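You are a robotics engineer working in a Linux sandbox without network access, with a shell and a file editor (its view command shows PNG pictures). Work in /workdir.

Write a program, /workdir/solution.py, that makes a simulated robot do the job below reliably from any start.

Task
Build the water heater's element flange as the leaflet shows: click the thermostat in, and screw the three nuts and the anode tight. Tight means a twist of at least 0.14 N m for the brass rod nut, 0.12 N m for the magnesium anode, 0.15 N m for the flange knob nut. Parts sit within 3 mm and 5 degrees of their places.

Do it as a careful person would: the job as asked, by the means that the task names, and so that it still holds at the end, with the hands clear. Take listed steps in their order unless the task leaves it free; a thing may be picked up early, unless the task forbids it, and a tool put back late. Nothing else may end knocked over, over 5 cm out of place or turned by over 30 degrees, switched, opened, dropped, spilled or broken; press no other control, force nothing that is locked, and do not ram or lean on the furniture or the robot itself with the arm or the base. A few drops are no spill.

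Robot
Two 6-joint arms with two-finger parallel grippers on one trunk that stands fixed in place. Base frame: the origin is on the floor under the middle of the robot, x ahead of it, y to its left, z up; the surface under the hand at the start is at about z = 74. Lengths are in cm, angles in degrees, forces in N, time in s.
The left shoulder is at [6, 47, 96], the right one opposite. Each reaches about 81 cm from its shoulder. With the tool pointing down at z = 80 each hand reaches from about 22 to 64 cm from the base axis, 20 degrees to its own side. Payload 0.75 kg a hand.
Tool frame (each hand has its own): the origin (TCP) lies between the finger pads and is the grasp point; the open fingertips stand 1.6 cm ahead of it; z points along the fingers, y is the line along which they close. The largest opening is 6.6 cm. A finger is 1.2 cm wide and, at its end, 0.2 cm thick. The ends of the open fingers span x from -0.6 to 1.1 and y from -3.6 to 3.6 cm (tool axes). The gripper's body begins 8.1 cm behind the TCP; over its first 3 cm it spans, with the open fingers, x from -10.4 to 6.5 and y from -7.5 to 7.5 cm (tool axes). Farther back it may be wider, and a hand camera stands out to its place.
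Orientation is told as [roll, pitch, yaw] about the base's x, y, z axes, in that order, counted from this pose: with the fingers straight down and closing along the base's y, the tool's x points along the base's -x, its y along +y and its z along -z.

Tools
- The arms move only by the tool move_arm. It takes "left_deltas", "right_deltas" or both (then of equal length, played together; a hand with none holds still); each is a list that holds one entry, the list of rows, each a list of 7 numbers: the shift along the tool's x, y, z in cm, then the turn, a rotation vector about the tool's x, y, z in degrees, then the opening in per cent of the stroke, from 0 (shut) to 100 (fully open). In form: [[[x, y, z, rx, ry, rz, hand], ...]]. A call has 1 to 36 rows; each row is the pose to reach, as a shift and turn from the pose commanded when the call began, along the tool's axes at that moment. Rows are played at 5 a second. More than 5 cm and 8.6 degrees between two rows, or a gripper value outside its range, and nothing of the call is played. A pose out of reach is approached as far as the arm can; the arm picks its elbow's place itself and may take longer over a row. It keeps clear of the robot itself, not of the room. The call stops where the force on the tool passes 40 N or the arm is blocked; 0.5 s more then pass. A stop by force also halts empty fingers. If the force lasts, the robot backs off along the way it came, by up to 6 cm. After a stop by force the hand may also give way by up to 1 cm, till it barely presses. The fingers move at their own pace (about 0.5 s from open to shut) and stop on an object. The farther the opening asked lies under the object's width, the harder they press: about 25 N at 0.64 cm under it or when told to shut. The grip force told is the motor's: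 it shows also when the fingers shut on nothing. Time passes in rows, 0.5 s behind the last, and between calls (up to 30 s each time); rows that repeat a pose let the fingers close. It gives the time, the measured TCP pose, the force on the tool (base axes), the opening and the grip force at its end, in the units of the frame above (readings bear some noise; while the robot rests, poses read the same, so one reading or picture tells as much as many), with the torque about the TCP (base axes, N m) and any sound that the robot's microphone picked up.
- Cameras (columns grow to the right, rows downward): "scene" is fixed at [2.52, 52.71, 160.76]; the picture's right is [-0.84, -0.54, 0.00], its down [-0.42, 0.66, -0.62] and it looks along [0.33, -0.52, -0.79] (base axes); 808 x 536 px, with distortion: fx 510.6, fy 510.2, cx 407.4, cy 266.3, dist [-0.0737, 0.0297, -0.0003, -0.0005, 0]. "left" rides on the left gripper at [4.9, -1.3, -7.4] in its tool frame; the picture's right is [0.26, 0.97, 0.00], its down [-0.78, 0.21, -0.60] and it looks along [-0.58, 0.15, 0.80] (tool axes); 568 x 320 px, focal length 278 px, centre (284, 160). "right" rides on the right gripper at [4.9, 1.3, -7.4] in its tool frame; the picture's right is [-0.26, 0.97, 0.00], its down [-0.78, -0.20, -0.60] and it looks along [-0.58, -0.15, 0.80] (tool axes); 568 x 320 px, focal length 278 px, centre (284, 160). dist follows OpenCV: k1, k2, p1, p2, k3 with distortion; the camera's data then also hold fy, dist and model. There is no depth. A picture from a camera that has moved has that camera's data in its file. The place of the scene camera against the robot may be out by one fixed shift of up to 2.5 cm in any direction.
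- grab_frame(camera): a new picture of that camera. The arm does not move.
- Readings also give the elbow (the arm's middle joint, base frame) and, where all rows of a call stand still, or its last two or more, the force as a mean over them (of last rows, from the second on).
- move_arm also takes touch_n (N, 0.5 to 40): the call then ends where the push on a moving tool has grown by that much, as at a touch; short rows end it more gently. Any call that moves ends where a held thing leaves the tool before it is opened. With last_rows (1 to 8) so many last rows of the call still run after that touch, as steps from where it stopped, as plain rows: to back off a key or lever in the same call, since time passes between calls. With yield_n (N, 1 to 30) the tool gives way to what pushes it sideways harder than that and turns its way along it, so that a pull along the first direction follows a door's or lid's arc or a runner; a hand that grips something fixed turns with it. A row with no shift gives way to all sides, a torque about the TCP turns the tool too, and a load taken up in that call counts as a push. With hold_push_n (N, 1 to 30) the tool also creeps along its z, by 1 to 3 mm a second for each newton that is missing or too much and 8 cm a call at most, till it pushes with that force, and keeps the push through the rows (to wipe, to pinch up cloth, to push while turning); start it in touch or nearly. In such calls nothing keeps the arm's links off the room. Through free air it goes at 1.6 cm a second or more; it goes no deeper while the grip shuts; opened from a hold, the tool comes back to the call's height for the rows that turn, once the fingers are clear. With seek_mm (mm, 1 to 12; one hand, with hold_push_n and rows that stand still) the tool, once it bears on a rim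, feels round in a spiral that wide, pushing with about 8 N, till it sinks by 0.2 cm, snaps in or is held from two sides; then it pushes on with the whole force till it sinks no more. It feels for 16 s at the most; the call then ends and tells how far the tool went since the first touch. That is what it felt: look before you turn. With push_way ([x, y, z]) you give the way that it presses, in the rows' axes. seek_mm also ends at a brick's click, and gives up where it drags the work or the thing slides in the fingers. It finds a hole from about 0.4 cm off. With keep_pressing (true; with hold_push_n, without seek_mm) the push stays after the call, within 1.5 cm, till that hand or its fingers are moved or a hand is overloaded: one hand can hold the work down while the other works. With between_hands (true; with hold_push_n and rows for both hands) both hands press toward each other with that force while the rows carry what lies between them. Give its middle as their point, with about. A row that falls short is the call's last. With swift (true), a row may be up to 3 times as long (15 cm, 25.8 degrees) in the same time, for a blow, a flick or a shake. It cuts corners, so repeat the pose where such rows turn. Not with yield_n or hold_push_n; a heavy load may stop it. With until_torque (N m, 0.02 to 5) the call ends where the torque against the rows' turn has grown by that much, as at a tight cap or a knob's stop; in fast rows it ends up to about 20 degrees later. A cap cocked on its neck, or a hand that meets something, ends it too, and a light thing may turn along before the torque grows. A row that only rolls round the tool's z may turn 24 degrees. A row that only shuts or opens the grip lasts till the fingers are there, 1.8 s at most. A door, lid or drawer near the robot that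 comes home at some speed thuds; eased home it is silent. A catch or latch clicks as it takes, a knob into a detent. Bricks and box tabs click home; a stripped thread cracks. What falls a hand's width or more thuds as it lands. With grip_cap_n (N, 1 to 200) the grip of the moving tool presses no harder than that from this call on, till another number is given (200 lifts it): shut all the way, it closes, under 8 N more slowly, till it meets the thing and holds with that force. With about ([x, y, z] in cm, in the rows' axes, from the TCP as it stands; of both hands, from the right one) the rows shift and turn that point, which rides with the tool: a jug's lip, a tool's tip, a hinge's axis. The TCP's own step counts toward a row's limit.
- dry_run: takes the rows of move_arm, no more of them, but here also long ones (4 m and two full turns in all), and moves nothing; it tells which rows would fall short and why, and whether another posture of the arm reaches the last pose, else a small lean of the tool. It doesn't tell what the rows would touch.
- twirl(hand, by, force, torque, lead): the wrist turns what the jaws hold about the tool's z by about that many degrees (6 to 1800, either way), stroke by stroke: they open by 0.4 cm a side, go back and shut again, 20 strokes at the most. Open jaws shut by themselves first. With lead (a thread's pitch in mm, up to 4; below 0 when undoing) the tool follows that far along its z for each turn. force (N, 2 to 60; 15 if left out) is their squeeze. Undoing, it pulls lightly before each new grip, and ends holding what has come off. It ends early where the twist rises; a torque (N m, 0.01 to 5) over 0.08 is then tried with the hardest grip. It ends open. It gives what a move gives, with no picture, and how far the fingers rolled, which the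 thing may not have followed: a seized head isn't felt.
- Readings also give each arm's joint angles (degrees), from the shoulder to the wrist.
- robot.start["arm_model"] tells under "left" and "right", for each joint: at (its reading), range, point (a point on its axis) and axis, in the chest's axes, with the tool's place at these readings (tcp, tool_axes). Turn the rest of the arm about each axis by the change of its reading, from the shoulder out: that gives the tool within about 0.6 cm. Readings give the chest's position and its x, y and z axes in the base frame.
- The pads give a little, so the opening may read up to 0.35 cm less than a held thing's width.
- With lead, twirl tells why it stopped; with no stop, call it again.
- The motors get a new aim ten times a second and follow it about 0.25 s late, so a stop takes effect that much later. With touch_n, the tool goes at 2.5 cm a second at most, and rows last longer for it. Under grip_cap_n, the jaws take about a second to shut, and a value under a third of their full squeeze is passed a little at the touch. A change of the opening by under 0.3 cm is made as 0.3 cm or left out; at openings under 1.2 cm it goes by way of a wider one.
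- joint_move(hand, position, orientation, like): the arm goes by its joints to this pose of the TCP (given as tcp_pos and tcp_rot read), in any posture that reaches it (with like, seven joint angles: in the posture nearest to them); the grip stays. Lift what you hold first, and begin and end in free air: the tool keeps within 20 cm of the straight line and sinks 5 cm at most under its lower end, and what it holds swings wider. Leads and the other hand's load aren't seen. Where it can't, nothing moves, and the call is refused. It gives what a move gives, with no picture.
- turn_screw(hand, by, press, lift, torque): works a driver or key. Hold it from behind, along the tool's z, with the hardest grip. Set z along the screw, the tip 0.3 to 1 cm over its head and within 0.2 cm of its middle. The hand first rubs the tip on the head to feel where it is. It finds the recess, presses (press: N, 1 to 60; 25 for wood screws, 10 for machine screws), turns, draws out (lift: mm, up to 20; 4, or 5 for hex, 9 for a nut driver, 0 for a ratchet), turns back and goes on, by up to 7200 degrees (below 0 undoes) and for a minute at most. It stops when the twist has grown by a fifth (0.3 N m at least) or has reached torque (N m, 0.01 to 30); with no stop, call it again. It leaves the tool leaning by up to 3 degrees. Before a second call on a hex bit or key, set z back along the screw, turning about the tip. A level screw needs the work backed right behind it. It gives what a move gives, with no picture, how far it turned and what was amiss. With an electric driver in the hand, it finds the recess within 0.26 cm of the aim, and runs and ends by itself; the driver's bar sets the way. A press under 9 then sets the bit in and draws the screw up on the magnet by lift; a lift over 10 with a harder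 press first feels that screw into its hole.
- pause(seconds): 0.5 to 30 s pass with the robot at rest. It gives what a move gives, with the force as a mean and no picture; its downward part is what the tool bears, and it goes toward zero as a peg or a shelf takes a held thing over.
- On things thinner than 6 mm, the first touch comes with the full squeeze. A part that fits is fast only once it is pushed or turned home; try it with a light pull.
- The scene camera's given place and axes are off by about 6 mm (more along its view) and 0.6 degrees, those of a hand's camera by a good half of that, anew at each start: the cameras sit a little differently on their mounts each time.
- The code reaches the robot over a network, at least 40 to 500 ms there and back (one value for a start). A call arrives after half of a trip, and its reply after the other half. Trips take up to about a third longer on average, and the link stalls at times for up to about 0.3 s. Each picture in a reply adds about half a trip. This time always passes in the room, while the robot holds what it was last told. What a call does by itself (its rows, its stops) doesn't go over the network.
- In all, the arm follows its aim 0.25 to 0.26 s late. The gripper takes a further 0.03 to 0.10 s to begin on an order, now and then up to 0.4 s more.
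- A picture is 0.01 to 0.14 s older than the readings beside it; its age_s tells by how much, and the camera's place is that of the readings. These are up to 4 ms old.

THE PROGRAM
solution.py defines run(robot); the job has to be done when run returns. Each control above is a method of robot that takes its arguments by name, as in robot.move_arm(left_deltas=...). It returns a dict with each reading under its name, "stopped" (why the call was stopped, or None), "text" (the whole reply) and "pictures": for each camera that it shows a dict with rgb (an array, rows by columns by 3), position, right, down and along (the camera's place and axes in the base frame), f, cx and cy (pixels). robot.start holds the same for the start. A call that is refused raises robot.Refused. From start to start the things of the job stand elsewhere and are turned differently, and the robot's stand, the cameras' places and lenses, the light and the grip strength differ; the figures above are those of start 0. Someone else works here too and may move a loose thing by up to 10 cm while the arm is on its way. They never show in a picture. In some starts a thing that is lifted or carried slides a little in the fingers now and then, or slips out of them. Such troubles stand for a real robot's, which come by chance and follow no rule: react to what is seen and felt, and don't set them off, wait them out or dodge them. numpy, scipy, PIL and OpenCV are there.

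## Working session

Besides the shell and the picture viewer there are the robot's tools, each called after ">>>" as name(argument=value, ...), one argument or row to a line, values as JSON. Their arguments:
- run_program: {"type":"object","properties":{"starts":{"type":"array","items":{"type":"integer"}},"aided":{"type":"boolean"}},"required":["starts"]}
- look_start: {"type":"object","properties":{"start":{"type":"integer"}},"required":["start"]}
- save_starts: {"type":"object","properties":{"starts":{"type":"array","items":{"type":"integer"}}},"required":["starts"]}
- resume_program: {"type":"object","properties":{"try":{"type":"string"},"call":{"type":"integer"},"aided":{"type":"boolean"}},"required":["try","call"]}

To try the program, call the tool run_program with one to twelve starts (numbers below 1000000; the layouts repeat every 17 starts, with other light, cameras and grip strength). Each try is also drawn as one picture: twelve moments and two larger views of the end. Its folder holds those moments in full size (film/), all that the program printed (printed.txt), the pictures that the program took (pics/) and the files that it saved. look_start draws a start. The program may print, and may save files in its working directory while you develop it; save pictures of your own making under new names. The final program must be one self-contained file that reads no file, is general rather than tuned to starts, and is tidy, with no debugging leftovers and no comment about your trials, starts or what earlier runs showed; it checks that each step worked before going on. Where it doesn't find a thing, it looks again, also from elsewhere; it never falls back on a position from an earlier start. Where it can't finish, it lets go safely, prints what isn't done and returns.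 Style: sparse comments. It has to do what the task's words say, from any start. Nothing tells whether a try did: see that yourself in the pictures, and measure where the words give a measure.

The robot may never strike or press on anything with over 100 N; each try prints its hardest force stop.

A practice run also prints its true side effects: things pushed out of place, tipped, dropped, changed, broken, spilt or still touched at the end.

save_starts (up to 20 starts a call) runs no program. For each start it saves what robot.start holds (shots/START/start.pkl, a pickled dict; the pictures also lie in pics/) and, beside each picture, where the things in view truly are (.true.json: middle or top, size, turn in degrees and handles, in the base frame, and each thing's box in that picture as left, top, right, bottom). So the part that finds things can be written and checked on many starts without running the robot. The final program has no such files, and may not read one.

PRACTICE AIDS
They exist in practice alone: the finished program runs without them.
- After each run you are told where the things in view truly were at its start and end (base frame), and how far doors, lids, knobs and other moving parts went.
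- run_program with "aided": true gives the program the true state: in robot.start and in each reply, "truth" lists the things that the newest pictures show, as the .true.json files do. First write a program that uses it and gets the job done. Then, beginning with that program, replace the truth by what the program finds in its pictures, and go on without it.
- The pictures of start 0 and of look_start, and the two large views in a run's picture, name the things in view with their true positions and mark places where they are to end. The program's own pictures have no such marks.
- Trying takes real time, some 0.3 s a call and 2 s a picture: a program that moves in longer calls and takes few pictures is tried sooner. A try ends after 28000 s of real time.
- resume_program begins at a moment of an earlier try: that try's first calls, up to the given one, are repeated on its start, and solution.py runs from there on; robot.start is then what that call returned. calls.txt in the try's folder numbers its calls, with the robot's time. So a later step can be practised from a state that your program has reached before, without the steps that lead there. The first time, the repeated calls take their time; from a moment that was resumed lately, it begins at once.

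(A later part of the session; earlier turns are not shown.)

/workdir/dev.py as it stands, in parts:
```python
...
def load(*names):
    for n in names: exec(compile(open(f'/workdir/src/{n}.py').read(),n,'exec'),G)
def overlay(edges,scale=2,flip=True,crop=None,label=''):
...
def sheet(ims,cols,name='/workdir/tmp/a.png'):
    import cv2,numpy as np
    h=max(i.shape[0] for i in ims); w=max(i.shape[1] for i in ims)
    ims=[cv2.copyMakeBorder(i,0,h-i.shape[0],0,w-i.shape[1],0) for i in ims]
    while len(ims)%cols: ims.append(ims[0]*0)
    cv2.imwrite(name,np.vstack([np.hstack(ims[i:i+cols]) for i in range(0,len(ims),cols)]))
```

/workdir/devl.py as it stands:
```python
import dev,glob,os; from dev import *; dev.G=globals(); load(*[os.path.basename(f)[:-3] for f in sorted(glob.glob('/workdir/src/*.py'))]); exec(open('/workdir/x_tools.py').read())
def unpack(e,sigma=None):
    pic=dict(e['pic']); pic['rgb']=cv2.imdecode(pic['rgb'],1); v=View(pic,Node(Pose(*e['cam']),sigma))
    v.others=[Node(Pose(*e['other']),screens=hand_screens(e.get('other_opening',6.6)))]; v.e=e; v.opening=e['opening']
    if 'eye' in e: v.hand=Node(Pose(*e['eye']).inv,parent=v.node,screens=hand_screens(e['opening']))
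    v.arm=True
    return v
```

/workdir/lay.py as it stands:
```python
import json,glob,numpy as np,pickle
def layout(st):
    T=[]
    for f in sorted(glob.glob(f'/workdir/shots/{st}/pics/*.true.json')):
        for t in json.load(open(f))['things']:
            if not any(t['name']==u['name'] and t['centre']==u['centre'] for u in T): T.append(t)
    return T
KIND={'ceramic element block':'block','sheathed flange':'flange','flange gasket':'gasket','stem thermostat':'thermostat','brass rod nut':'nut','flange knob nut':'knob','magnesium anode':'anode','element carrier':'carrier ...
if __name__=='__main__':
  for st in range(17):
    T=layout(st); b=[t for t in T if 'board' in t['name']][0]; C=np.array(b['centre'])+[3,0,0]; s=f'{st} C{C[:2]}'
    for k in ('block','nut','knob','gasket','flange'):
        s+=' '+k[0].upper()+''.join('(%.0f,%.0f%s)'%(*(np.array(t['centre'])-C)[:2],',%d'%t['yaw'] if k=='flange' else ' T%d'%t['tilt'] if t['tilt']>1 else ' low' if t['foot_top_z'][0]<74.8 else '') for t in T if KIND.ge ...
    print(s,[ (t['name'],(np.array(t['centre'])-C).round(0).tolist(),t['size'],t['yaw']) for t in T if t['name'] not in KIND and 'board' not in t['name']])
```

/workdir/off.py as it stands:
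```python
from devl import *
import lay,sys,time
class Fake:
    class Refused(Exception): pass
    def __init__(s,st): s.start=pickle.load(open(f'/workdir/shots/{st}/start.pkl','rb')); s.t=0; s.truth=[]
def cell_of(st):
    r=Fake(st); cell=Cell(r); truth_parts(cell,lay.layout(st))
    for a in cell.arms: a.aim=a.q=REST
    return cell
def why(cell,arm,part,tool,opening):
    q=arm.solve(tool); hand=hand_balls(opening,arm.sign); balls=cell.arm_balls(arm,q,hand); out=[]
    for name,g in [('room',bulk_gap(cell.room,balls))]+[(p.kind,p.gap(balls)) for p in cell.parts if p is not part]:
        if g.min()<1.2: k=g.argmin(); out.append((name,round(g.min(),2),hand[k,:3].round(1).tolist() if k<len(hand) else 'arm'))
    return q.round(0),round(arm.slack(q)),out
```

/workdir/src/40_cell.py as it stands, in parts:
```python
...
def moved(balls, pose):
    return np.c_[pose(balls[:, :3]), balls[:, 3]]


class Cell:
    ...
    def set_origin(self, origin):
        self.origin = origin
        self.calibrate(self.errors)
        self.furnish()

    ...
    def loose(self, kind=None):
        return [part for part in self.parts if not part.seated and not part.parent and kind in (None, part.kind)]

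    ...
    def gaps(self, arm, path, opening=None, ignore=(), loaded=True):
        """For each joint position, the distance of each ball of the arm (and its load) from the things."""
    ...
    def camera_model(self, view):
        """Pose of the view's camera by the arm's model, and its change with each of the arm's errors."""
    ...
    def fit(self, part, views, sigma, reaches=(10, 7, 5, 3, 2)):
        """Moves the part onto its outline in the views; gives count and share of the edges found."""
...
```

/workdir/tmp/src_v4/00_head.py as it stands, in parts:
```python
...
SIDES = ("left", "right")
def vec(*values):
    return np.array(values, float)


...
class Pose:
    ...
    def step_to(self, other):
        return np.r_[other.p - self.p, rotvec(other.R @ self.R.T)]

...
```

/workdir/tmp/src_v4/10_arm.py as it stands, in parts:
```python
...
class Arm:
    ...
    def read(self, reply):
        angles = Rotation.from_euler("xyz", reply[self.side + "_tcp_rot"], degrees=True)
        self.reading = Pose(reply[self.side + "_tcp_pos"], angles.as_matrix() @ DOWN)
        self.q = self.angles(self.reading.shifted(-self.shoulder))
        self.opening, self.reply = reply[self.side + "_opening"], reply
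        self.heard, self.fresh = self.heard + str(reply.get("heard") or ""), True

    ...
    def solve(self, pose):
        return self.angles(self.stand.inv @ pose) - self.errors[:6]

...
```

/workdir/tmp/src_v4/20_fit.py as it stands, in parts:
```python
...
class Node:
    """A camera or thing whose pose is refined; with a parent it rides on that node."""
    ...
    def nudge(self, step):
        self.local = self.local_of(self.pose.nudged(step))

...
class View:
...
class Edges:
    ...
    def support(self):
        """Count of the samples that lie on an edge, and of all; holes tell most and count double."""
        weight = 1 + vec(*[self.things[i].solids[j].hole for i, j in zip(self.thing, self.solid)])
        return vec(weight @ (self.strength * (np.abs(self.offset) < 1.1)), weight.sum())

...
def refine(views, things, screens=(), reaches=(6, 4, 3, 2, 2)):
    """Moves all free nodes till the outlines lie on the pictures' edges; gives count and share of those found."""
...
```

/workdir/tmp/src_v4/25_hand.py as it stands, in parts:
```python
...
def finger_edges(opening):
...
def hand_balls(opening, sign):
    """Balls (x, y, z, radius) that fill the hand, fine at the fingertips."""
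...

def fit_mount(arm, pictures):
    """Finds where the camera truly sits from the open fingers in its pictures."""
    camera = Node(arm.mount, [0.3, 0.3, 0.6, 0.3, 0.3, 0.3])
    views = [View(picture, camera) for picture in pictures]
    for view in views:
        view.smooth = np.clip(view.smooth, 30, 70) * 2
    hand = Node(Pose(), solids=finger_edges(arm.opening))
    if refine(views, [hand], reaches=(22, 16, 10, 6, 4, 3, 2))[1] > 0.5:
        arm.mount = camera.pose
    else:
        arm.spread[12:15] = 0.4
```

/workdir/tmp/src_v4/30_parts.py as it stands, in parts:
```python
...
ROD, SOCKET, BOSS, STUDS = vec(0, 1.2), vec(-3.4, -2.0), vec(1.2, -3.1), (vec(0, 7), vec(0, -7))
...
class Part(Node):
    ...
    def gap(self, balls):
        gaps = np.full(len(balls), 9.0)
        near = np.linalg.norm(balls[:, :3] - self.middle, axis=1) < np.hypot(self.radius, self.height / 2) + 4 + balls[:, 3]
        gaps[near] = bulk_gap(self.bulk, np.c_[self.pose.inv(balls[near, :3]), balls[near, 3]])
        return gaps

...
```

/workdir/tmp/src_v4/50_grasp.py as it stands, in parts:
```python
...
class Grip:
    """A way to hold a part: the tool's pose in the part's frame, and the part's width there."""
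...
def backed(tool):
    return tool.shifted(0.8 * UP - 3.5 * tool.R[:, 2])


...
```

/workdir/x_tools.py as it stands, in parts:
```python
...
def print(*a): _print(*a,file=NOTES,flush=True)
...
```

View /workdir/tmp/m.png

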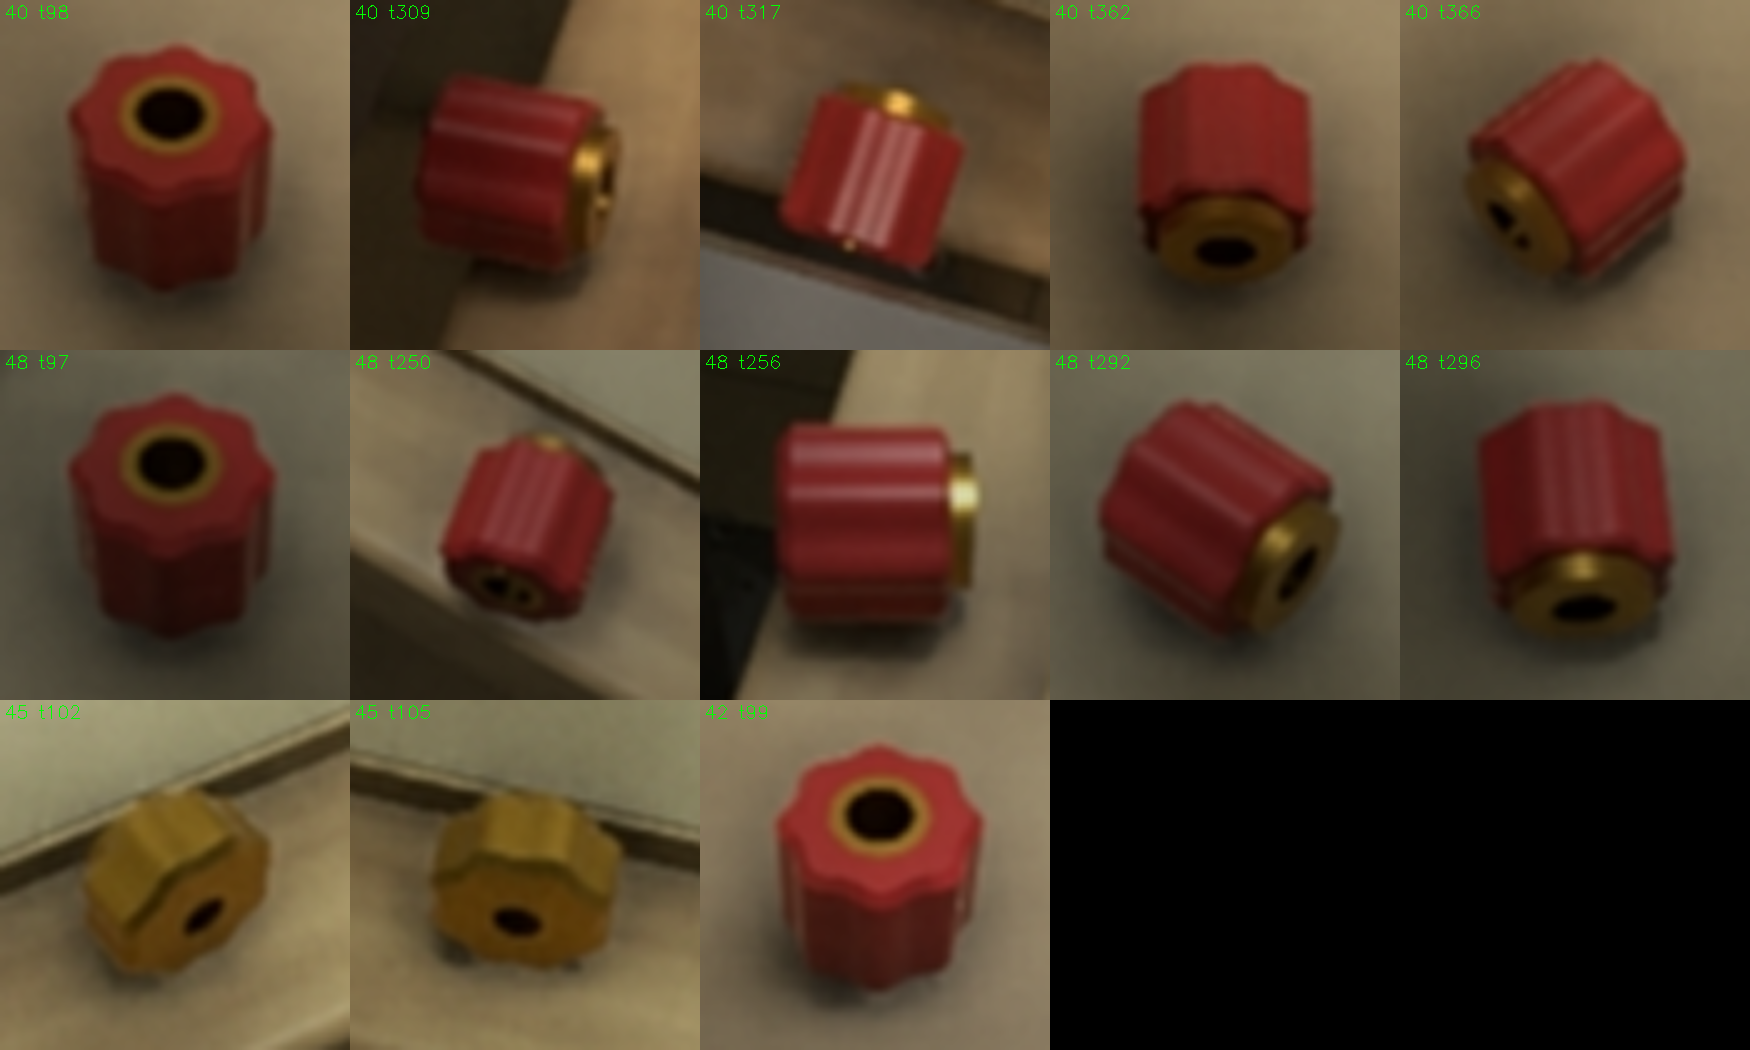

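View /workdir/tmp/m2.png

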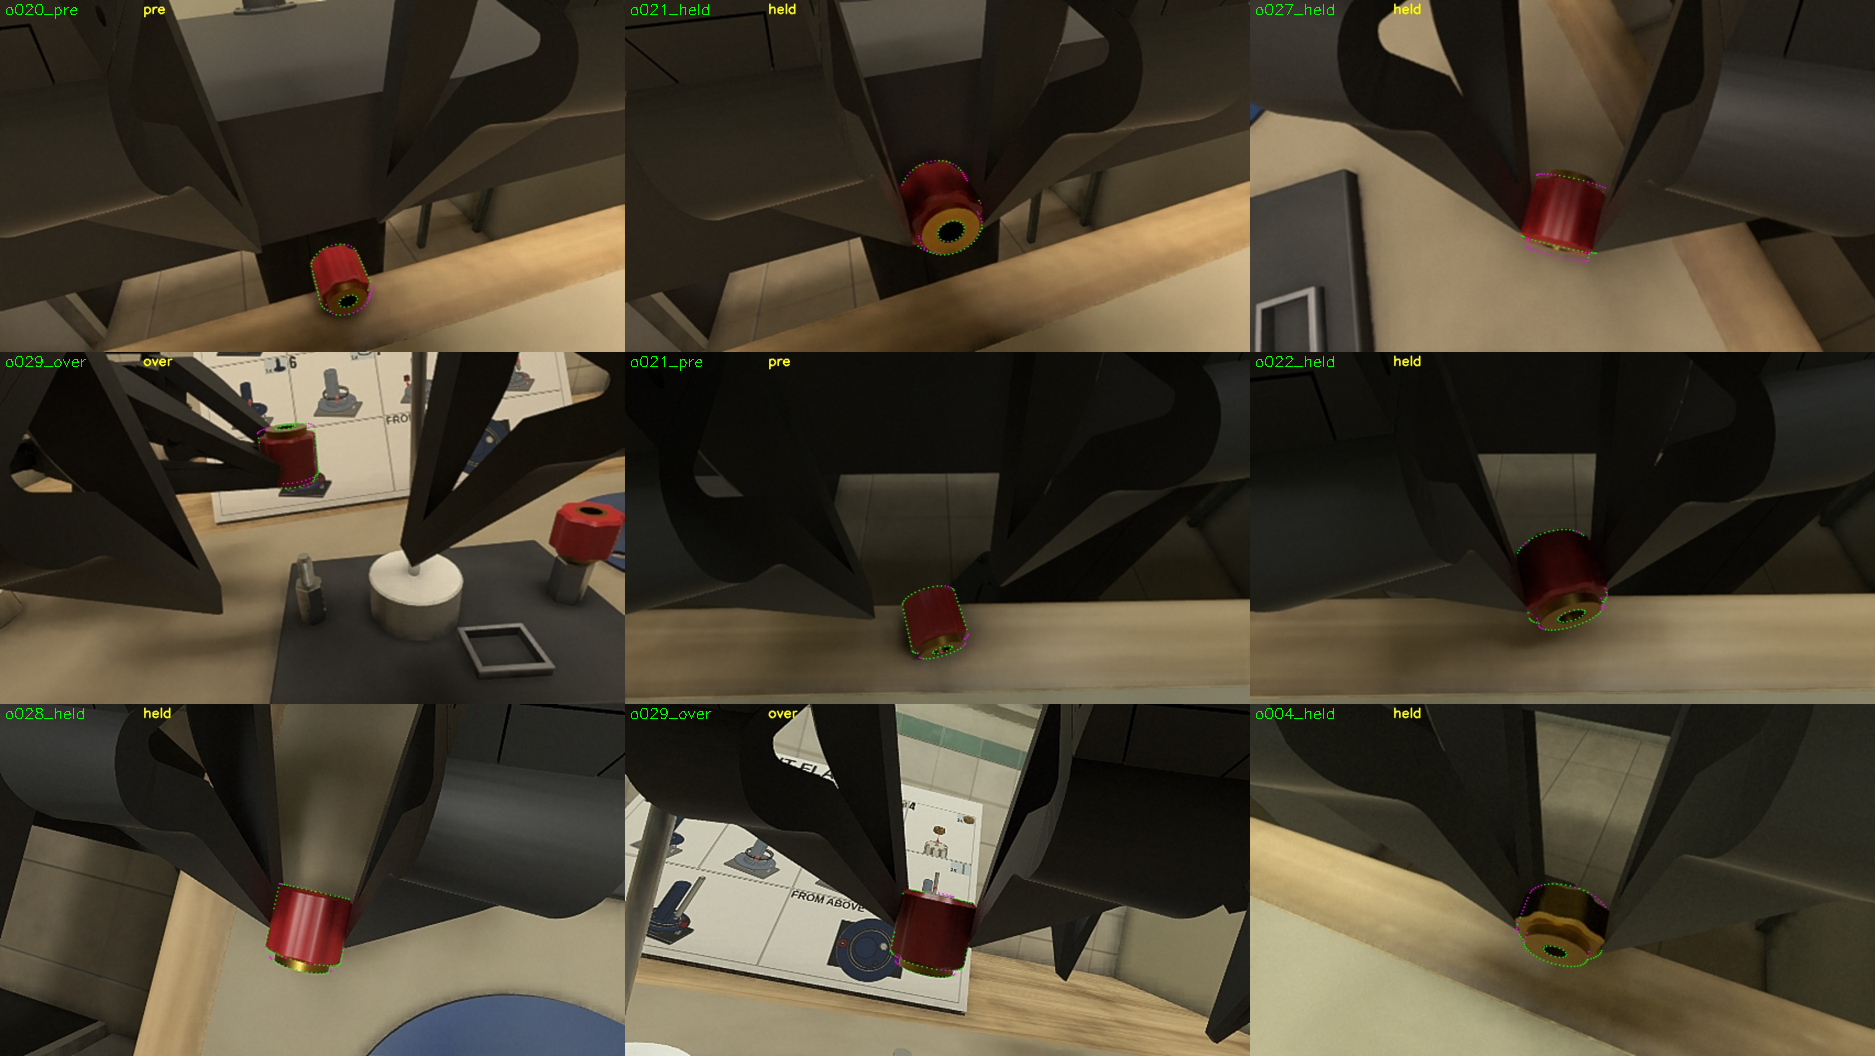

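```bash
cd /workdir && cat geo.py dev.py; cat > an31.py <<'E'
from off import *
import io
def load_ck(path,st):
    robot=Fake(st%17); robot.n=0
    class U(pickle.Unpickler):
        def persistent_load(s,k): return robot if k=='robot' else robot.start if k=='reply' else globals()[k]
    return U(open(path,'rb')).load()[1][0]
def tool_sigma(cell,arm,q):
    class V: pass
    v=V(); v.arm=arm; v.q=np.array(q,float); eye=arm.eye; pose,J=cell.camera_model(v)
    S=J@cell.doubt@J.T; return np.sqrt(np.diag(S))
if __name__=='__main__':
  for st,q in ((37,[15.6,31.6,101.7,92.8,46.1,-123.7]),(46,[15.5,29.9,101.7,78.5,52.4,-119.5]),(43,[57.2,18.2,114.7,-79,60.2,120.2])):
    cell=load_ck(f'runs/027_start{st}/ck_finding_the_carrier.pkl',st); a=cell.arms[1]
    print(st,tool_sigma(cell,a,q),tool_sigma(cell,a,[40,33,60,42,51,-49]),'\n',cell.errors[18:],'\n',np.sqrt(np.diag(cell.doubt))[18:])
    L=pickle.load(open(f'runs/027_start{st}/log.pkl','rb'))
    for (n,k,kw,r),(n2,k2,kw2,r2) in zip(L,L[1:36]):
        if k2=='grab_frame' and kw2['camera']=='right': print('   ',np.array(r['right_joint angles'])[[0,1,3,4,5,6]])
E
python an31.py
```

```text
# joint refinement of solid dimensions; spec rows: dict(x,y,z0,z1,r,tone,rims,sides,phase,hole,fix='')
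def build(spec): return [Solid(s['x'],s['y'],s['z0'],s['z1'],s['r'],s.get('tone','any'),s.get('rims','top bottom side'),s.get('sides',0),s.get('phase',0),s.get('hole',False)) for s in spec]
def S(x,y,z0,z1,r,tone='any',rims='top bottom side',**k): return dict(x=x,y=y,z0=z0,z1=z1,r=r,tone=tone,rims=rims,**k)
def geo_step(cases,spec,reach):
    # cases: list of (view, things, screens, target thing)
    n=6*len(spec); H=np.zeros((n,n)); g=np.zeros(n); cnt=np.zeros(len(spec)); tot=np.zeros(len(spec))
    for v,things,screens,tg in cases:
        e=Edges(v,things,screens).match(reach); nodes=list(dict.fromkeys(k for o in [v.node]+things for k in o.chain))
        if not len(e.pixels): continue
        J=e.jacobian(nodes); G=np.zeros((len(J),n))
        grad=np.stack([((v.project(e.points+0.002*a)-e.pixels)*e.normal).sum(1)/0.002 for a in np.eye(3)],1)@tg.pose.R
        out=e.outward@tg.pose.R; out[:,2]=0; out=unit(out)
        for i in np.where(e.thing==things.index(tg))[0]:
            j=e.solid[i]; G[i,6*j:6*j+2]=grad[i,:2]
            if e.rim[i]==1: G[i,6*j+2]=grad[i,2]
            if e.rim[i]==0: G[i,6*j+3]=grad[i,2]
            if np.isscalar(spec[j]['r']): G[i,6*j+4]=grad[i]@out[i]
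            else: G[i,6*j+4:6*j+6]=grad[i,:2]*np.sign(out[i,:2].round(3))
            tot[j]+=1; cnt[j]+=e.strength[i]*(abs(e.offset[i])<1.1)
        w=e.strength/(1+(e.offset/(0.35*reach))**2)**2
        P=np.zeros((J.shape[1],)*2)
        for k,nd in enumerate(nodes): P[6*k:6*k+6,6*k:6*k+6]=nd.info
        A=J.T@(J*w[:,None])+P; B=J.T@(G*w[:,None]); b=J.T@(w*e.offset)-P@np.concatenate([k.strain() for k in nodes])
        H+=G.T@(G*w[:,None])-B.T@np.linalg.solve(A,B); g+=G.T@(w*e.offset)-B.T@np.linalg.solve(A,b)
    lam=np.full(n,30.)
    for j,s in enumerate(spec):
        for k,nm in enumerate(['x','y','z0','z1','r']):
            if nm in s.get('fix','').split():
                lam[6*j+k]=1e9
                if nm=='r': lam[6*j+5]=1e9
    d=np.linalg.solve(H+np.diag(lam),g).reshape(-1,6)
    for s,k in zip(spec,d):
        s['x']+=k[0]; s['y']+=k[1]; s['z0']+=k[2]; s['z1']+=k[3]; s['r']=s['r']+k[4] if np.isscalar(s['r']) else tuple(np.array(s['r'])+k[4:])
    sol=build(spec)
    for c in cases: c[3].solids=sol; c[3].screens=[s.planes for s in sol if not s.hole]
    return cnt/np.maximum(tot,1),tot
def show_spec(spec,sup):
    for s,a,b in zip(spec,*sup): print(np.round([s['x'],s['y'],s['z0'],s['z1']],3),np.round(s['r'],3),s['tone'],s['rims'],'sup %.2f n %d'%(a,b))
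import pickle,glob,time,sys,json
def load(*names):
    for n in names: exec(compile(open(f'/workdir/src/{n}.py').read(),n,'exec'),G)
def overlay(edges,scale=2,flip=True,crop=None,label=''):
    import cv2,numpy as np
    v=edges.view; im=cv2.resize(v.rgb[:,:,::-1],None,fx=scale,fy=scale,interpolation=cv2.INTER_CUBIC)
    for i,u in enumerate(edges.pixels):
        ok=hasattr(edges,'offset') and abs(edges.offset[i])<1.1 and edges.strength[i]>0.3
        q=(u+0.5)*scale-0.5
        cv2.circle(im,(int(q[0]*16),int(q[1]*16)),int(0.9*16),(0,255,0) if ok else (255,0,255),-1,cv2.LINE_AA,4)
    if crop is not None: im=im[crop[1]*scale:crop[3]*scale,crop[0]*scale:crop[2]*scale]
    if flip: im=im[::-1,::-1]
    im=np.ascontiguousarray(im); cv2.putText(im,label,(4,16),0,0.55,(0,255,255),1)
    return im
def sheet(ims,cols,name='/workdir/tmp/a.png'):
    import cv2,numpy as np
    h=max(i.shape[0] for i in ims); w=max(i.shape[1] for i in ims)
    ims=[cv2.copyMakeBorder(i,0,h-i.shape[0],0,w-i.shape[1],0) for i in ims]
    while len(ims)%cols: ims.append(ims[0]*0)
    cv2.imwrite(name,np.vstack([np.hstack(ims[i:i+cols]) for i in range(0,len(ims),cols)]))
37 [0.1  0.09 0.11 0.22 0.25 0.25] [0.07 0.08 0.07 0.13 0.19 0.21] 
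 [-1.69 -0.78 -0.25  3.83  3.11 -4.69  0.15  0.27 -1.92  0.07  0.12 -0.27  0.06  0.09  0.18  0.09  0.19  0.07  0.4   1.29 -0.22] 
 [0.69 0.4  0.29 0.09 0.15 0.27 0.56 0.44 0.19 0.27 0.26 0.56 0.06 0.05 0.05 0.11 0.13 0.14 0.44 0.56 0.48]
    [51.6 19.6 77.5  0.3 82.8  7. ]
    [ 31.5  31.7  55.1   0.4  88.5 -55.2]
    [ 43.1  20.8  87.9   1.8  55.4 -16.7]
    [ 68.9  40.8  64.2 -23.2  64.4  72.3]
    [ 62.9  31.4  98.8 -57.9  24.2  84.5]
    [ 57.7  44.2  70.1 -18.9  48.2  48.6]
    [33.9 20.6 76.3 -4.  88.9  7.3]
46 [0.1  0.1  0.11 0.2  0.24 0.21] [0.07 0.09 0.07 0.13 0.2  0.19] 
 [-0.62  0.08 -0.2   1.37  1.57 -3.09 -0.04 -0.22  0.06 -0.02 -0.12 -0.11  0.01 -0.07 -0.06  0.01 -0.11 -0.1   0.5   0.61  0.17] 
 [0.69 0.4  0.28 0.09 0.13 0.27 0.56 0.43 0.17 0.28 0.23 0.56 0.06 0.05 0.05 0.1  0.12 0.14 0.44 0.53 0.47]
    [56.6 13.  86.6  0.3 80.6 12.3]
    [ 33.9  23.7  70.3   3.2  82.1 -53.7]
    [ 47.6  15.8  98.    2.7  50.5 -12.1]
    [ 73.1  39.9  67.4 -21.4  64.9  77.9]
    [ 68.   31.9 101.  -62.8  28.7  96.5]
    [ 61.4  41.7  76.4 -18.6  46.5  54.4]
43 [0.13 0.07 0.07 0.17 0.3  0.24] [0.06 0.09 0.07 0.12 0.2  0.27] 
 [-0.94 -0.03  0.41  3.59 -0.73  4.41  0.12 -0.08  0.01  0.02 -0.15 -0.15 -0.01 -0.03 -0.02  0.03 -0.05 -0.01 -0.02 -1.18  0.05] 
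 [0.7  0.37 0.32 0.09 0.27 0.28 0.56 0.43 0.19 0.27 0.21 0.56 0.05 0.05 0.05 0.09 0.12 0.13 0.44 0.51 0.48]
    [61.4 10.2 90.7  0.3 79.  15.9]
    [ 38.4  17.9  79.    0.8  80.9 -57.8]
    [ 45.2  39.9  45.9 -13.7  95.1 -91.3]
    [ 52.5  10.5 105.1   0.   50.  -15.1]
    [ 78.6  36.1  74.4 -24.5  64.9  76. ]
    [ 66.5  38.2  83.7 -23.1  46.2  53.2]
    [ 38.3   1.4 104.8  -3.2  82.2  -2.1]
```

```bash
cd /workdir && ls runs/027_start37/pics | head -20; cat > an32.py <<'E'
from an31 import *
for st in (37,38,40,42,43,45,46,48,50):
    cell=load_ck(f'runs/027_start{st}/ck_finding_the_carrier.pkl',st)
    for k,a in enumerate(cell.arms):
        e=cell.errors[18*k:18*k+18]
        print(st,a.side,'mount-told',a.told_mount.step_to(a.mount),'cam',e[12:],'base',e[6:9],a.spread[12])
E
python an32.py
```

```text
000_left.json
000_left.png
000_right.json
000_right.png
000_scene.json
000_scene.png
001_scene.json
001_scene.png
009_scene.json
009_scene.png
012_left.json
012_left.png
015_left.json
015_left.png
018_left.json
018_left.png
021_left.json
021_left.png
023_left.json
023_left.png
37 left mount-told [ 0.02  0.24  0.12  0.03  0.03 -0.13] cam [-0.01 -0.03 -0.01  0.09  0.12  0.11] base [-0.17 -0.35 -0.02] 0.06
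37 right mount-told [ 0.18  0.26 -0.45 -0.01  0.04 -0.04] cam [0.06 0.09 0.18 0.09 0.19 0.07] base [ 0.15  0.27 -1.92] 0.06
38 left mount-told [ 0.11 -0.01 -0.14  0.26 -0.07 -0.6 ] cam [-0.01 -0.01  0.02  0.03  0.06  0.06] base [ 0.04 -0.08  0.04] 0.06
38 right mount-told [-0.13 -0.02 -0.06 -0.1  -0.01  0.17] cam [-0.   -0.   -0.   -0.03 -0.03 -0.01] base [-0.01  0.03  0.1 ] 0.06
40 left mount-told [-0.26  0.08  0.05  0.15  0.   -0.35] cam [ 0.02 -0.08 -0.06  0.01 -0.03 -0.03] base [ 0.04 -0.05  0.04] 0.06
40 right mount-told [ 0.22  0.15 -0.4  -0.14  0.01  0.18] cam [-0.01 -0.04 -0.03 -0.06 -0.16 -0.12] base [0.03 0.11 0.02] 0.06
42 left mount-told [-0.32  0.43  0.12 -0.    0.04 -0.19] cam [-0.02 -0.03 -0.01  0.06  0.15  0.1 ] base [-0.13 -0.09 -0.14] 0.06
42 right mount-told [-0.11  0.12  0.22  0.05  0.04 -0.05] cam [-0.   -0.05 -0.04 -0.05 -0.12 -0.09] base [0.1  0.09 0.  ] 0.06
43 left mount-told [ 0.42  0.02 -0.27  0.03  0.09 -0.31] cam [-0.   -0.07 -0.05  0.06  0.15  0.09] base [-0.12  0.15 -0.11] 0.06
43 right mount-told [ 0.01  0.47 -0.19 -0.18  0.1   0.02] cam [-0.01 -0.03 -0.02  0.03 -0.05 -0.01] base [ 0.12 -0.08  0.01] 0.06
45 left mount-told [-0.47  0.27  0.93  0.01  0.04 -0.12] cam [-0.02 -0.04 -0.01  0.09  0.03  0.05] base [ 0.04 -0.08 -0.  ] 0.06
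45 right mount-told [ 0.17 -0.23 -0.62 -0.1  -0.02  0.2 ] cam [ 0.01 -0.03 -0.02  0.07 -0.1  -0.08] base [-0.1   0.15  0.14] 0.06
46 left mount-told [ 0.13  0.06 -0.29  0.05  0.09 -0.21] cam [-0.02 -0.03  0.01  0.27  0.1   0.09] base [0.01 0.18 0.  ] 0.06
46 right mount-told [0.06 0.06 0.05 0.   0.05 0.08] cam [ 0.01 -0.07 -0.06  0.01 -0.11 -0.1 ] base [-0.04 -0.22  0.06] 0.06
48 left mount-told [ 0.28  0.03 -0.42  0.    0.06 -0.18] cam [-0.02 -0.01  0.03  0.12  0.19  0.16] base [ 0.17 -0.15 -0.03] 0.06
48 right mount-told [-0.28 -0.17 -0.19 -0.19  0.04  0.36] cam [ 0.01 -0.03 -0.01  0.13 -0.09 -0.08] base [-0.22  0.07 -0.09] 0.06
50 left mount-told [-0.42  0.02 -0.16 -0.01 -0.08 -0.3 ] cam [-0.01 -0.05 -0.01  0.07  0.09  0.07] base [ 0.03  0.12 -0.09] 0.06
50 right mount-told [ 0.06 -0.34  0.6   0.02  0.08  0.22] cam [-0.   -0.06 -0.04 -0.05 -0.09 -0.06] base [-0.03 -0.04  0.05] 0.06
```

```bash
cd /workdir && cat runs/027_start37/pics/000_right.json | head -c 600; cat > an33.py <<'E'
from an31 import *
import json
def pic_of(base):
    d=json.load(open(base+'.json')); d['rgb']=cv2.imread(base+'.png')[:,:,::-1].copy(); return d
if __name__=='__main__':
  ims=[]
  for st,side in ((37,'right'),(37,'left'),(45,'left'),(50,'right')):
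    cell=load_ck(f'runs/027_start{st}/ck_finding_the_carrier.pkl',st); a=cell.arms[SIDES.index(side)]
    a.mount=a.told_mount; a.opening=6.59
    fit_mount(a,[pic_of(f'runs/027_start{st}/pics/000_{side}')]); e=refine.found[0]
    print(st,side,a.told_mount.step_to(a.mount),e.support()); ims.append(overlay(e,2))
  sheet(ims,2,'tmp/m.png')
E
python an33.py
```

```text
{"position": [34.55, -20.88, 110.83], "right": [0.2532, 0.9674, -0.0116], "down": [0.7826, -0.1978, 0.5902], "along": [0.5686, -0.1585, -0.8072], "f": 277.5, "cx": 284.0, "cy": 160.0, "age_s": 0.036}37 right [ 0.17  0.25 -0.43 -0.05  0.04 -0.03] [106.36 200.  ]
37 left [ 0.01  0.24  0.14  0.01  0.05 -0.14] [208.12 216.  ]
45 left [-0.47  0.27  0.93  0.03  0.04 -0.12] [228.23 236.  ]
50 right [ 0.06 -0.35  0.62  0.    0.04  0.22] [221.5 224. ]
```

View /workdir/tmp/m.png

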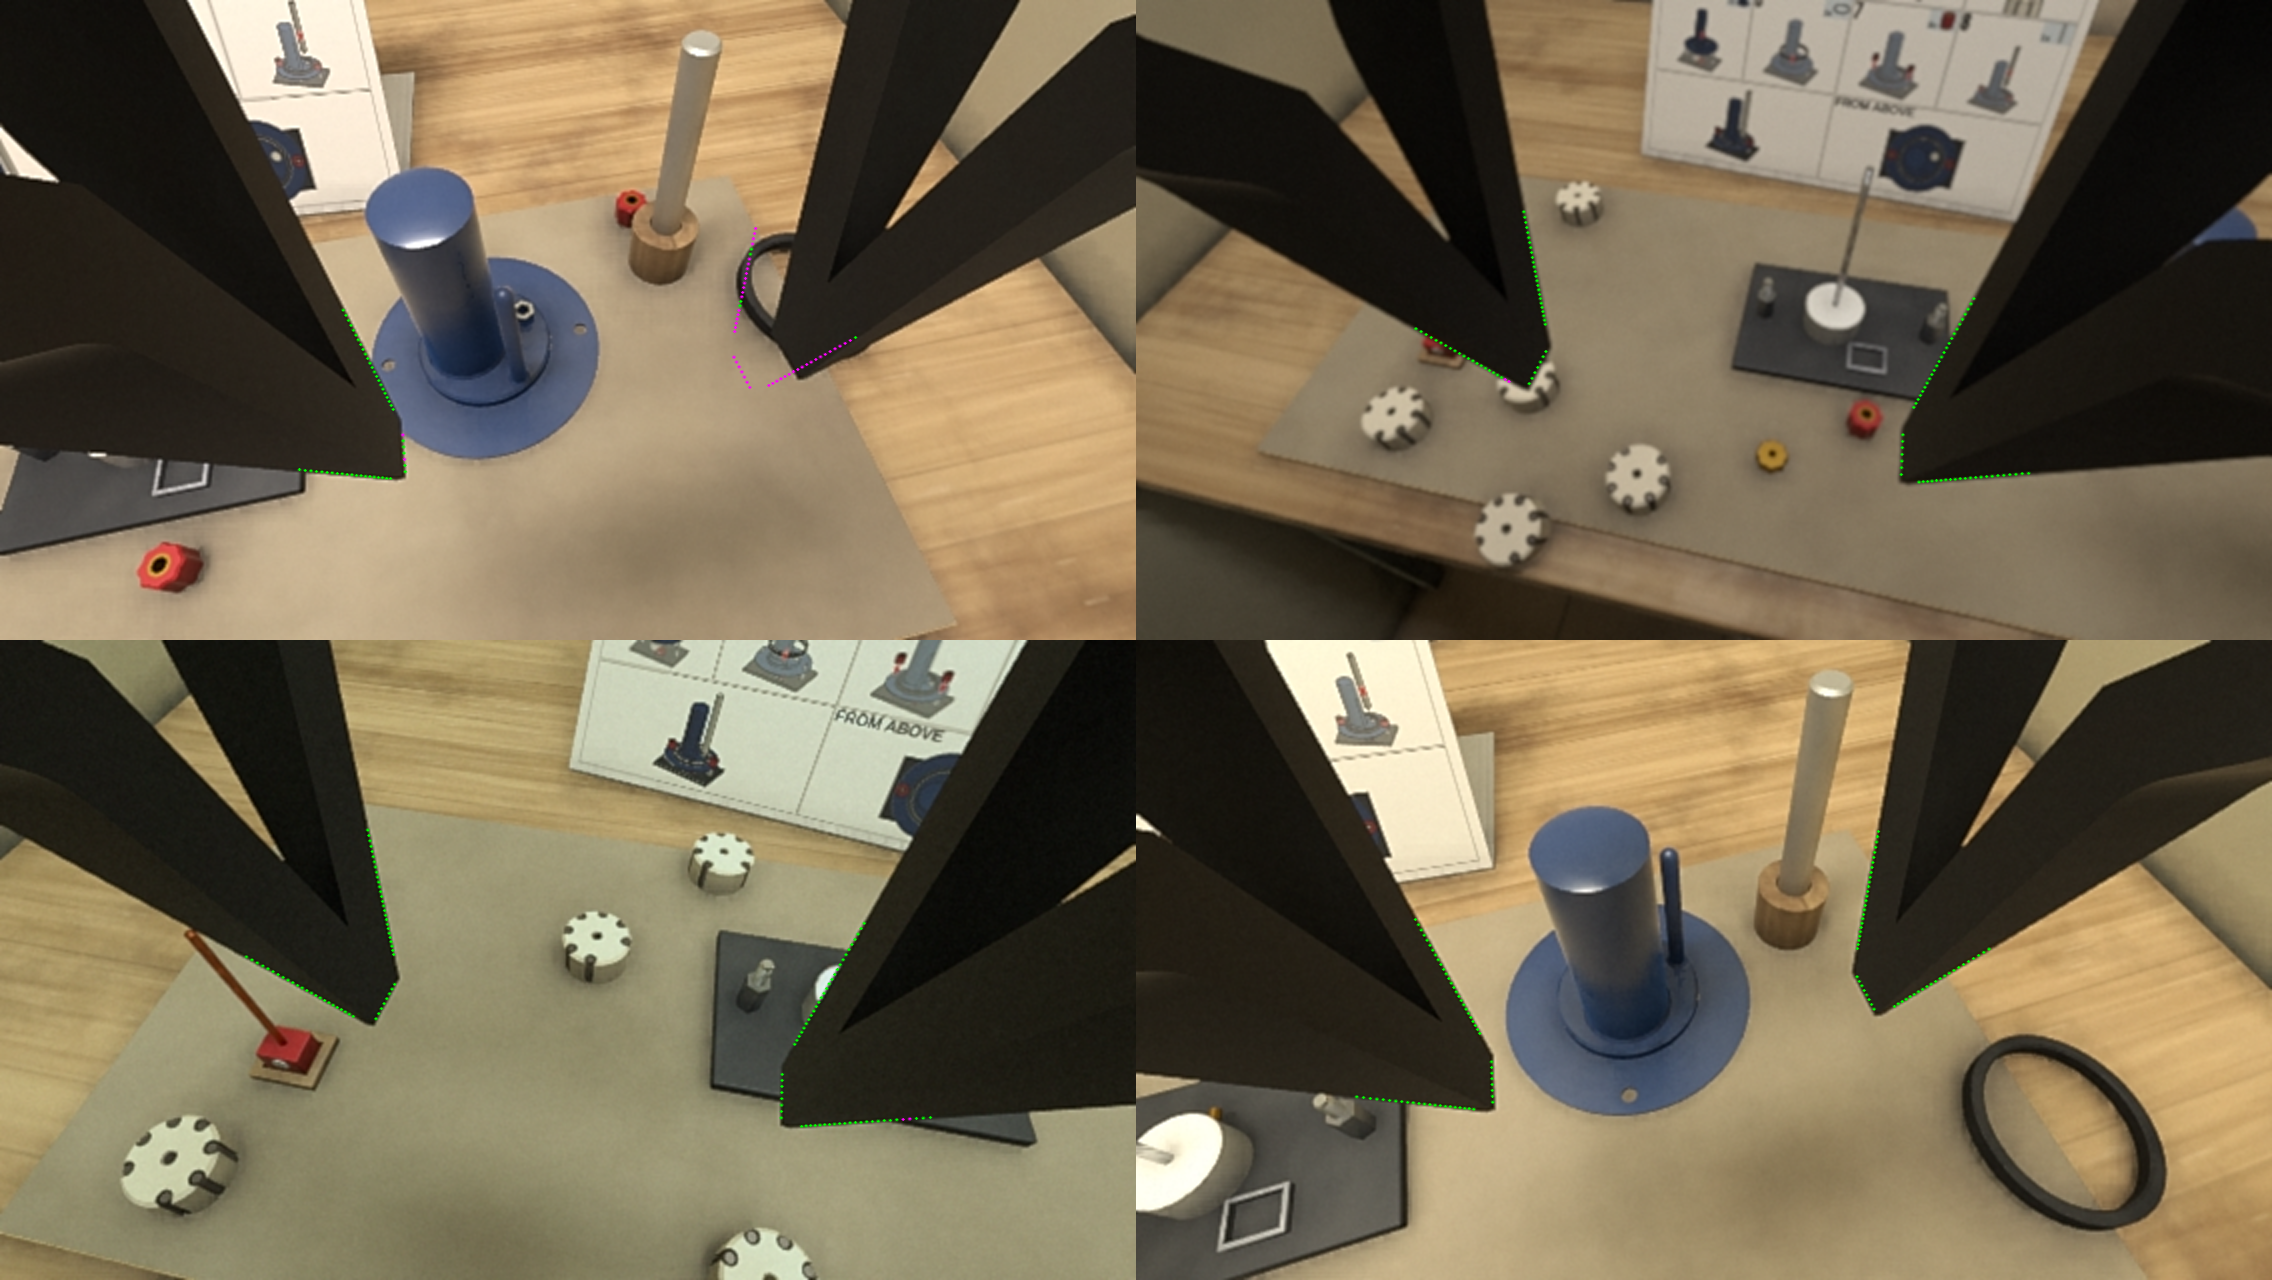

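```bash
cd /workdir && python - <<'E'
p='src/25_hand.py'; s=open(p).read()
i=s.index('def fit_mount')
s=s[:i]+'''def fit_mount(arm, pictures):
    """Finds where the camera truly sits from the open fingers in its pictures; tells whether it did."""
    hand, fits = Node(Pose(), solids=finger_edges(arm.opening)), []
    for depth in (0, -0.5, 0.5, -1, 1):
        camera = Node(arm.told_mount, [0.3, 0.3, 0.6, 0.3, 0.3, 0.3])
        camera.nudge(np.r_[depth * camera.pose.R[:, 2], 0, 0, 0])
        views = [View(picture, camera) for picture in pictures]
        for view in views:
            view.smooth = np.clip(view.smooth, 30, 70) * 2
        fits.append((refine(views, [hand], reaches=(22, 16, 10, 6, 4, 3, 2))[1], camera.pose))
    share, pose = max(fits, key=lambda fit: fit[0])
    arm.mount = pose if share > 0.7 else arm.told_mount
    return share > 0.7
'''
open(p,'w').write(s)
E
cat > an34.py <<'E'
from an33 import *
for d in sorted(glob.glob('runs/027_start*')):
    st=int(d.split('start')[1]); cell=load_ck(f'{d}/ck_finding_the_carrier.pkl',st); o=[]
    for a in cell.arms:
        old=a.mount; a.opening=6.59; t=time.time(); ok=fit_mount(a,[pic_of(f'{d}/pics/000_{a.side}')]); o+=[ok,old.step_to(a.mount)[:3]]
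    print(st,*o,round(time.time()-t,1))
E
python an34.py
cat > t8.py <<'E'
from off import *
cell=cell_of(0); f=cell.loose('flange')[0]; cell.parts=[cell.carrier]
flange=Part('flange',Pose())
for C in ((53.5,2.5),(53.5,-2.5),(48.5,2.5),(48.5,-2.5),(43.5,2.5)):
  cell.set_origin(Pose([*C,74.9]))
  for arm in cell.arms:
    for height in (13.4,12.4,10.5,9):
        best=[]
        for tilt in (50,60,68,75,82,90,100):
            for h in range(-90,91,10):
                g=Grip(h,tilt,vec(*ROD,height),5.3,0)
                own=min(flange.gap(moved(hand_balls(6.6,arm.sign),p)).min() for p in (g.pose,backed(g.pose)))
                if own<0.3: continue
                Q=np.array([arm.solve(Pose([0,0,z])@g.pose) for z in (3.5,8,13,17,20.3)])
                if Q[:,4].min()<16 or np.abs(np.diff(Q,axis=0)).max()>35 or cell.gaps(arm,Q,6.6).min()<0.4: continue
                best.append((round(Q[:,2].min()),h,tilt,round(Q[:,4].min()),round(own,1)))
        print(C,arm.side,height,[tuple(map(float,b)) for b in sorted(best)[::-1][:4]])
E
python t8.py | sed 's/\.0//g'
```

```text
37 True [-0.01 -0.    0.01] False [-0.18 -0.26  0.45] 0.1
38 True [-0.01  0.    0.01] True [-0.   -0.    0.02] 0.1
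40 True [-0.    0.    0.02] True [-0.01 -0.    0.02] 0.1
42 True [0.01 0.   0.01] True [ 0. -0.  0.] 0.1
43 True [-0.01  0.01  0.04] True [-0.01  0.    0.04] 0.1
45 True [ 0.  0. -0.] True [-0.    0.01  0.  ] 0.1
46 True [-0.    0.01  0.01] True [-0.   -0.    0.02] 0.1
48 True [-0.01  0.01  0.01] True [-0.01  0.01  0.02] 0.1
50 True [-0.01  0.02  0.01] True [-0.   -0.    0.02] 0.1
(53.5, 2.5) left 13.4 [(97, -40, 100, 41, 0.7), (96, -50, 100, 42, 0.7), (95, -30, 100, 44, 0.4), (95, -40, 90, 26, 0.7)]
(53.5, 2.5) left 12.4 [(96, -50, 100, 44, 0.4), (95, -50, 90, 29, 0.5), (93, -60, 100, 48, 0.7), (92, -50, 82, 18, 0.6)]
(53.5, 2.5) left 10.5 [(96, -50, 90, 32, 0.3), (93, -60, 90, 38, 0.5), (92, -60, 100, 50, 0.5), (90, -60, 82, 29, 0.5)]
(53.5, 2.5) left 9 [(97, -50, 90, 34, 0.3), (94, -60, 90, 39, 0.5), (91, -60, 100, 52, 0.5), (91, -60, 82, 30, 0.5)]
(53.5, 2.5) right 13.4 [(81, 50, 100, 35, 0.7), (81, 40, 100, 36, 0.7), (79, 60, 100, 38, 0.7), (79, 50, 90, 20, 0.7)]
(53.5, 2.5) right 12.4 [(81, 50, 100, 36, 0.7), (81, 40, 100, 37, 0.7), (80, 50, 90, 21, 0.7), (80, 40, 90, 23, 0.7)]
(53.5, 2.5) right 10.5 [(81, 50, 90, 24, 0.7), (81, 40, 90, 25, 0.7), (80, 50, 100, 39, 0.7), (80, 40, 100, 40, 0.7)]
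(53.5, 2.5) right 9 [(82, 50, 90, 26, 0.7), (82, 40, 90, 27, 0.7), (80, 60, 90, 31, 0.7), (79, 40, 82, 16, 0.7)]
(53.5, -2.5) left 13.4 [(86, -40, 100, 38, 0.7), (86, -50, 100, 37, 0.7), (85, -50, 90, 23, 0.7), (84, -40, 90, 23, 0.7)]
(53.5, -2.5) left 12.4 [(87, -50, 100, 39, 0.4), (85, -50, 90, 24, 0.5), (84, -60, 100, 42, 0.7), (83, -60, 90, 30, 0.7)]
(53.5, -2.5) left 10.5 [(87, -50, 90, 27, 0.3), (84, -60, 90, 32, 0.5), (83, -60, 100, 45, 0.5), (81, -60, 82, 23, 0.5)]
(53.5, -2.5) left 9 [(88, -50, 90, 29, 0.3), (85, -60, 90, 34, 0.5), (82, -60, 100, 46, 0.5), (82, -60, 82, 25, 0.5)]
(53.5, -2.5) right 13.4 [(92, 50, 100, 40, 0.7), (92, 40, 100, 40, 0.7), (90, 50, 90, 25, 0.7), (90, 40, 90, 25, 0.7)]
(53.5, -2.5) right 12.4 [(92, 50, 100, 41, 0.7), (92, 40, 100, 41, 0.7), (91, 50, 90, 27, 0.7), (91, 40, 90, 26, 0.7)]
(53.5, -2.5) right 10.5 [(92, 50, 90, 30, 0.7), (92, 40, 90, 29, 0.7), (91, 50, 100, 44, 0.7), (91, 40, 100, 44, 0.7)]
(53.5, -2.5) right 9 [(93, 50, 90, 32, 0.7), (93, 40, 90, 31, 0.7), (91, 30, 90, 35, 0.7), (90, 60, 90, 37, 0.7)]
(48.5, 2.5) left 13.4 [(106, -40, 100, 46, 0.7), (106, -50, 100, 45, 0.7), (104, -40, 90, 30, 0.7), (104, -50, 90, 30, 0.7)]
(48.5, 2.5) left 12.4 [(106, -50, 100, 47, 0.4), (105, -50, 90, 31, 0.5), (104, -60, 100, 50, 0.7), (102, -50, 82, 19, 0.6)]
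(48.5, 2.5) left 10.5 [(106, -50, 90, 34, 0.3), (104, -60, 90, 39, 0.5), (103, -60, 100, 53, 0.5), (101, -60, 82, 29, 0.5)]
(48.5, 2.5) left 9 [(107, -50, 90, 37, 0.3), (105, -60, 90, 41, 0.5), (102, -60, 100, 55, 0.5), (102, -60, 82, 30, 0.5)]
(48.5, 2.5) right 13.4 [(91, 50, 100, 39, 0.7), (90, 60, 100, 41, 0.7), (90, 50, 90, 24, 0.7), (90, 40, 100, 41, 0.7)]
(48.5, 2.5) right 12.4 [(92, 50, 100, 41, 0.7), (90, 60, 100, 42, 0.7), (90, 50, 90, 25, 0.7), (90, 40, 100, 42, 0.7)]
(48.5, 2.5) right 10.5 [(92, 50, 90, 28, 0.7), (91, 50, 100, 43, 0.7), (90, 60, 90, 31, 0.7), (90, 40, 90, 31, 0.7)]
(48.5, 2.5) right 9 [(93, 50, 90, 30, 0.7), (91, 60, 90, 33, 0.7), (91, 40, 90, 33, 0.7), (90, 50, 82, 18, 0.7)]
(48.5, -2.5) left 13.4 [(96, -50, 100, 41, 0.7), (95, -40, 100, 43, 0.7), (95, -50, 90, 26, 0.7), (95, -60, 100, 43, 0.7)]
(48.5, -2.5) left 12.4 [(97, -50, 100, 43, 0.4), (95, -50, 90, 27, 0.5), (95, -60, 100, 45, 0.7), (94, -60, 90, 31, 0.7)]
(48.5, -2.5) left 10.5 [(97, -50, 90, 30, 0.3), (95, -60, 90, 34, 0.5), (94, -60, 100, 48, 0.5), (92, -60, 82, 23, 0.5)]
(48.5, -2.5) left 9 [(98, -50, 90, 33, 0.3), (96, -60, 90, 36, 0.5), (93, -60, 100, 50, 0.5), (93, -60, 82, 25, 0.5)]
(48.5, -2.5) right 13.4 [(101, 50, 100, 43, 0.7), (101, 40, 100, 44, 0.7), (100, 60, 100, 46, 0.7), (100, 50, 90, 28, 0.7)]
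(48.5, -2.5) right 12.4 [(102, 50, 100, 45, 0.7), (101, 40, 100, 46, 0.7), (100, 60, 100, 48, 0.7), (100, 50, 90, 29, 0.7)]
(48.5, -2.5) right 10.5 [(102, 50, 90, 33, 0.7), (101, 50, 100, 48, 0.7), (101, 40, 90, 34, 0.7), (100, 60, 90, 36, 0.7)]
(48.5, -2.5) right 9 [(103, 50, 90, 35, 0.7), (102, 40, 90, 36, 0.7), (101, 60, 90, 38, 0.7), (100, 50, 82, 22, 0.7)]
(43.5, 2.5) left 13.4 [(114, -50, 100, 48, 0.7), (113, -40, 100, 49, 0.7), (113, -60, 100, 50, 0.7), (112, -50, 90, 32, 0.7)]
(43.5, 2.5) left 12.4 [(115, -50, 100, 50, 0.4), (113, -50, 90, 33, 0.5), (113, -60, 100, 52, 0.7), (112, -60, 90, 37, 0.7)]
(43.5, 2.5) left 10.5 [(114, -50, 90, 37, 0.3), (113, -60, 90, 40, 0.5), (112, -60, 100, 55, 0.5), (110, -60, 82, 28, 0.5)]
(43.5, 2.5) left 9 [(115, -50, 90, 40, 0.3), (114, -60, 90, 42, 0.5), (111, -60, 100, 57, 0.5), (111, -60, 82, 30, 0.5)]
(43.5, 2.5) right 13.4 [(100, 50, 100, 43, 0.7), (99, 60, 100, 43, 0.7), (98, 60, 90, 28, 0.7), (98, 50, 90, 27, 0.7)]
(43.5, 2.5) right 12.4 [(100, 60, 100, 45, 0.7), (100, 50, 100, 44, 0.7), (99, 50, 90, 29, 0.7), (98, 60, 90, 30, 0.7)]
(43.5, 2.5) right 10.5 [(100, 60, 90, 33, 0.7), (100, 50, 90, 32, 0.7), (99, 60, 100, 48, 0.7), (99, 50, 100, 47, 0.7)]
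(43.5, 2.5) right 9 [(101, 50, 90, 34, 0.7), (100, 60, 90, 35, 0.7), (99, 40, 90, 38, 0.7), (98, 70, 90, 40, 0.7)]
```

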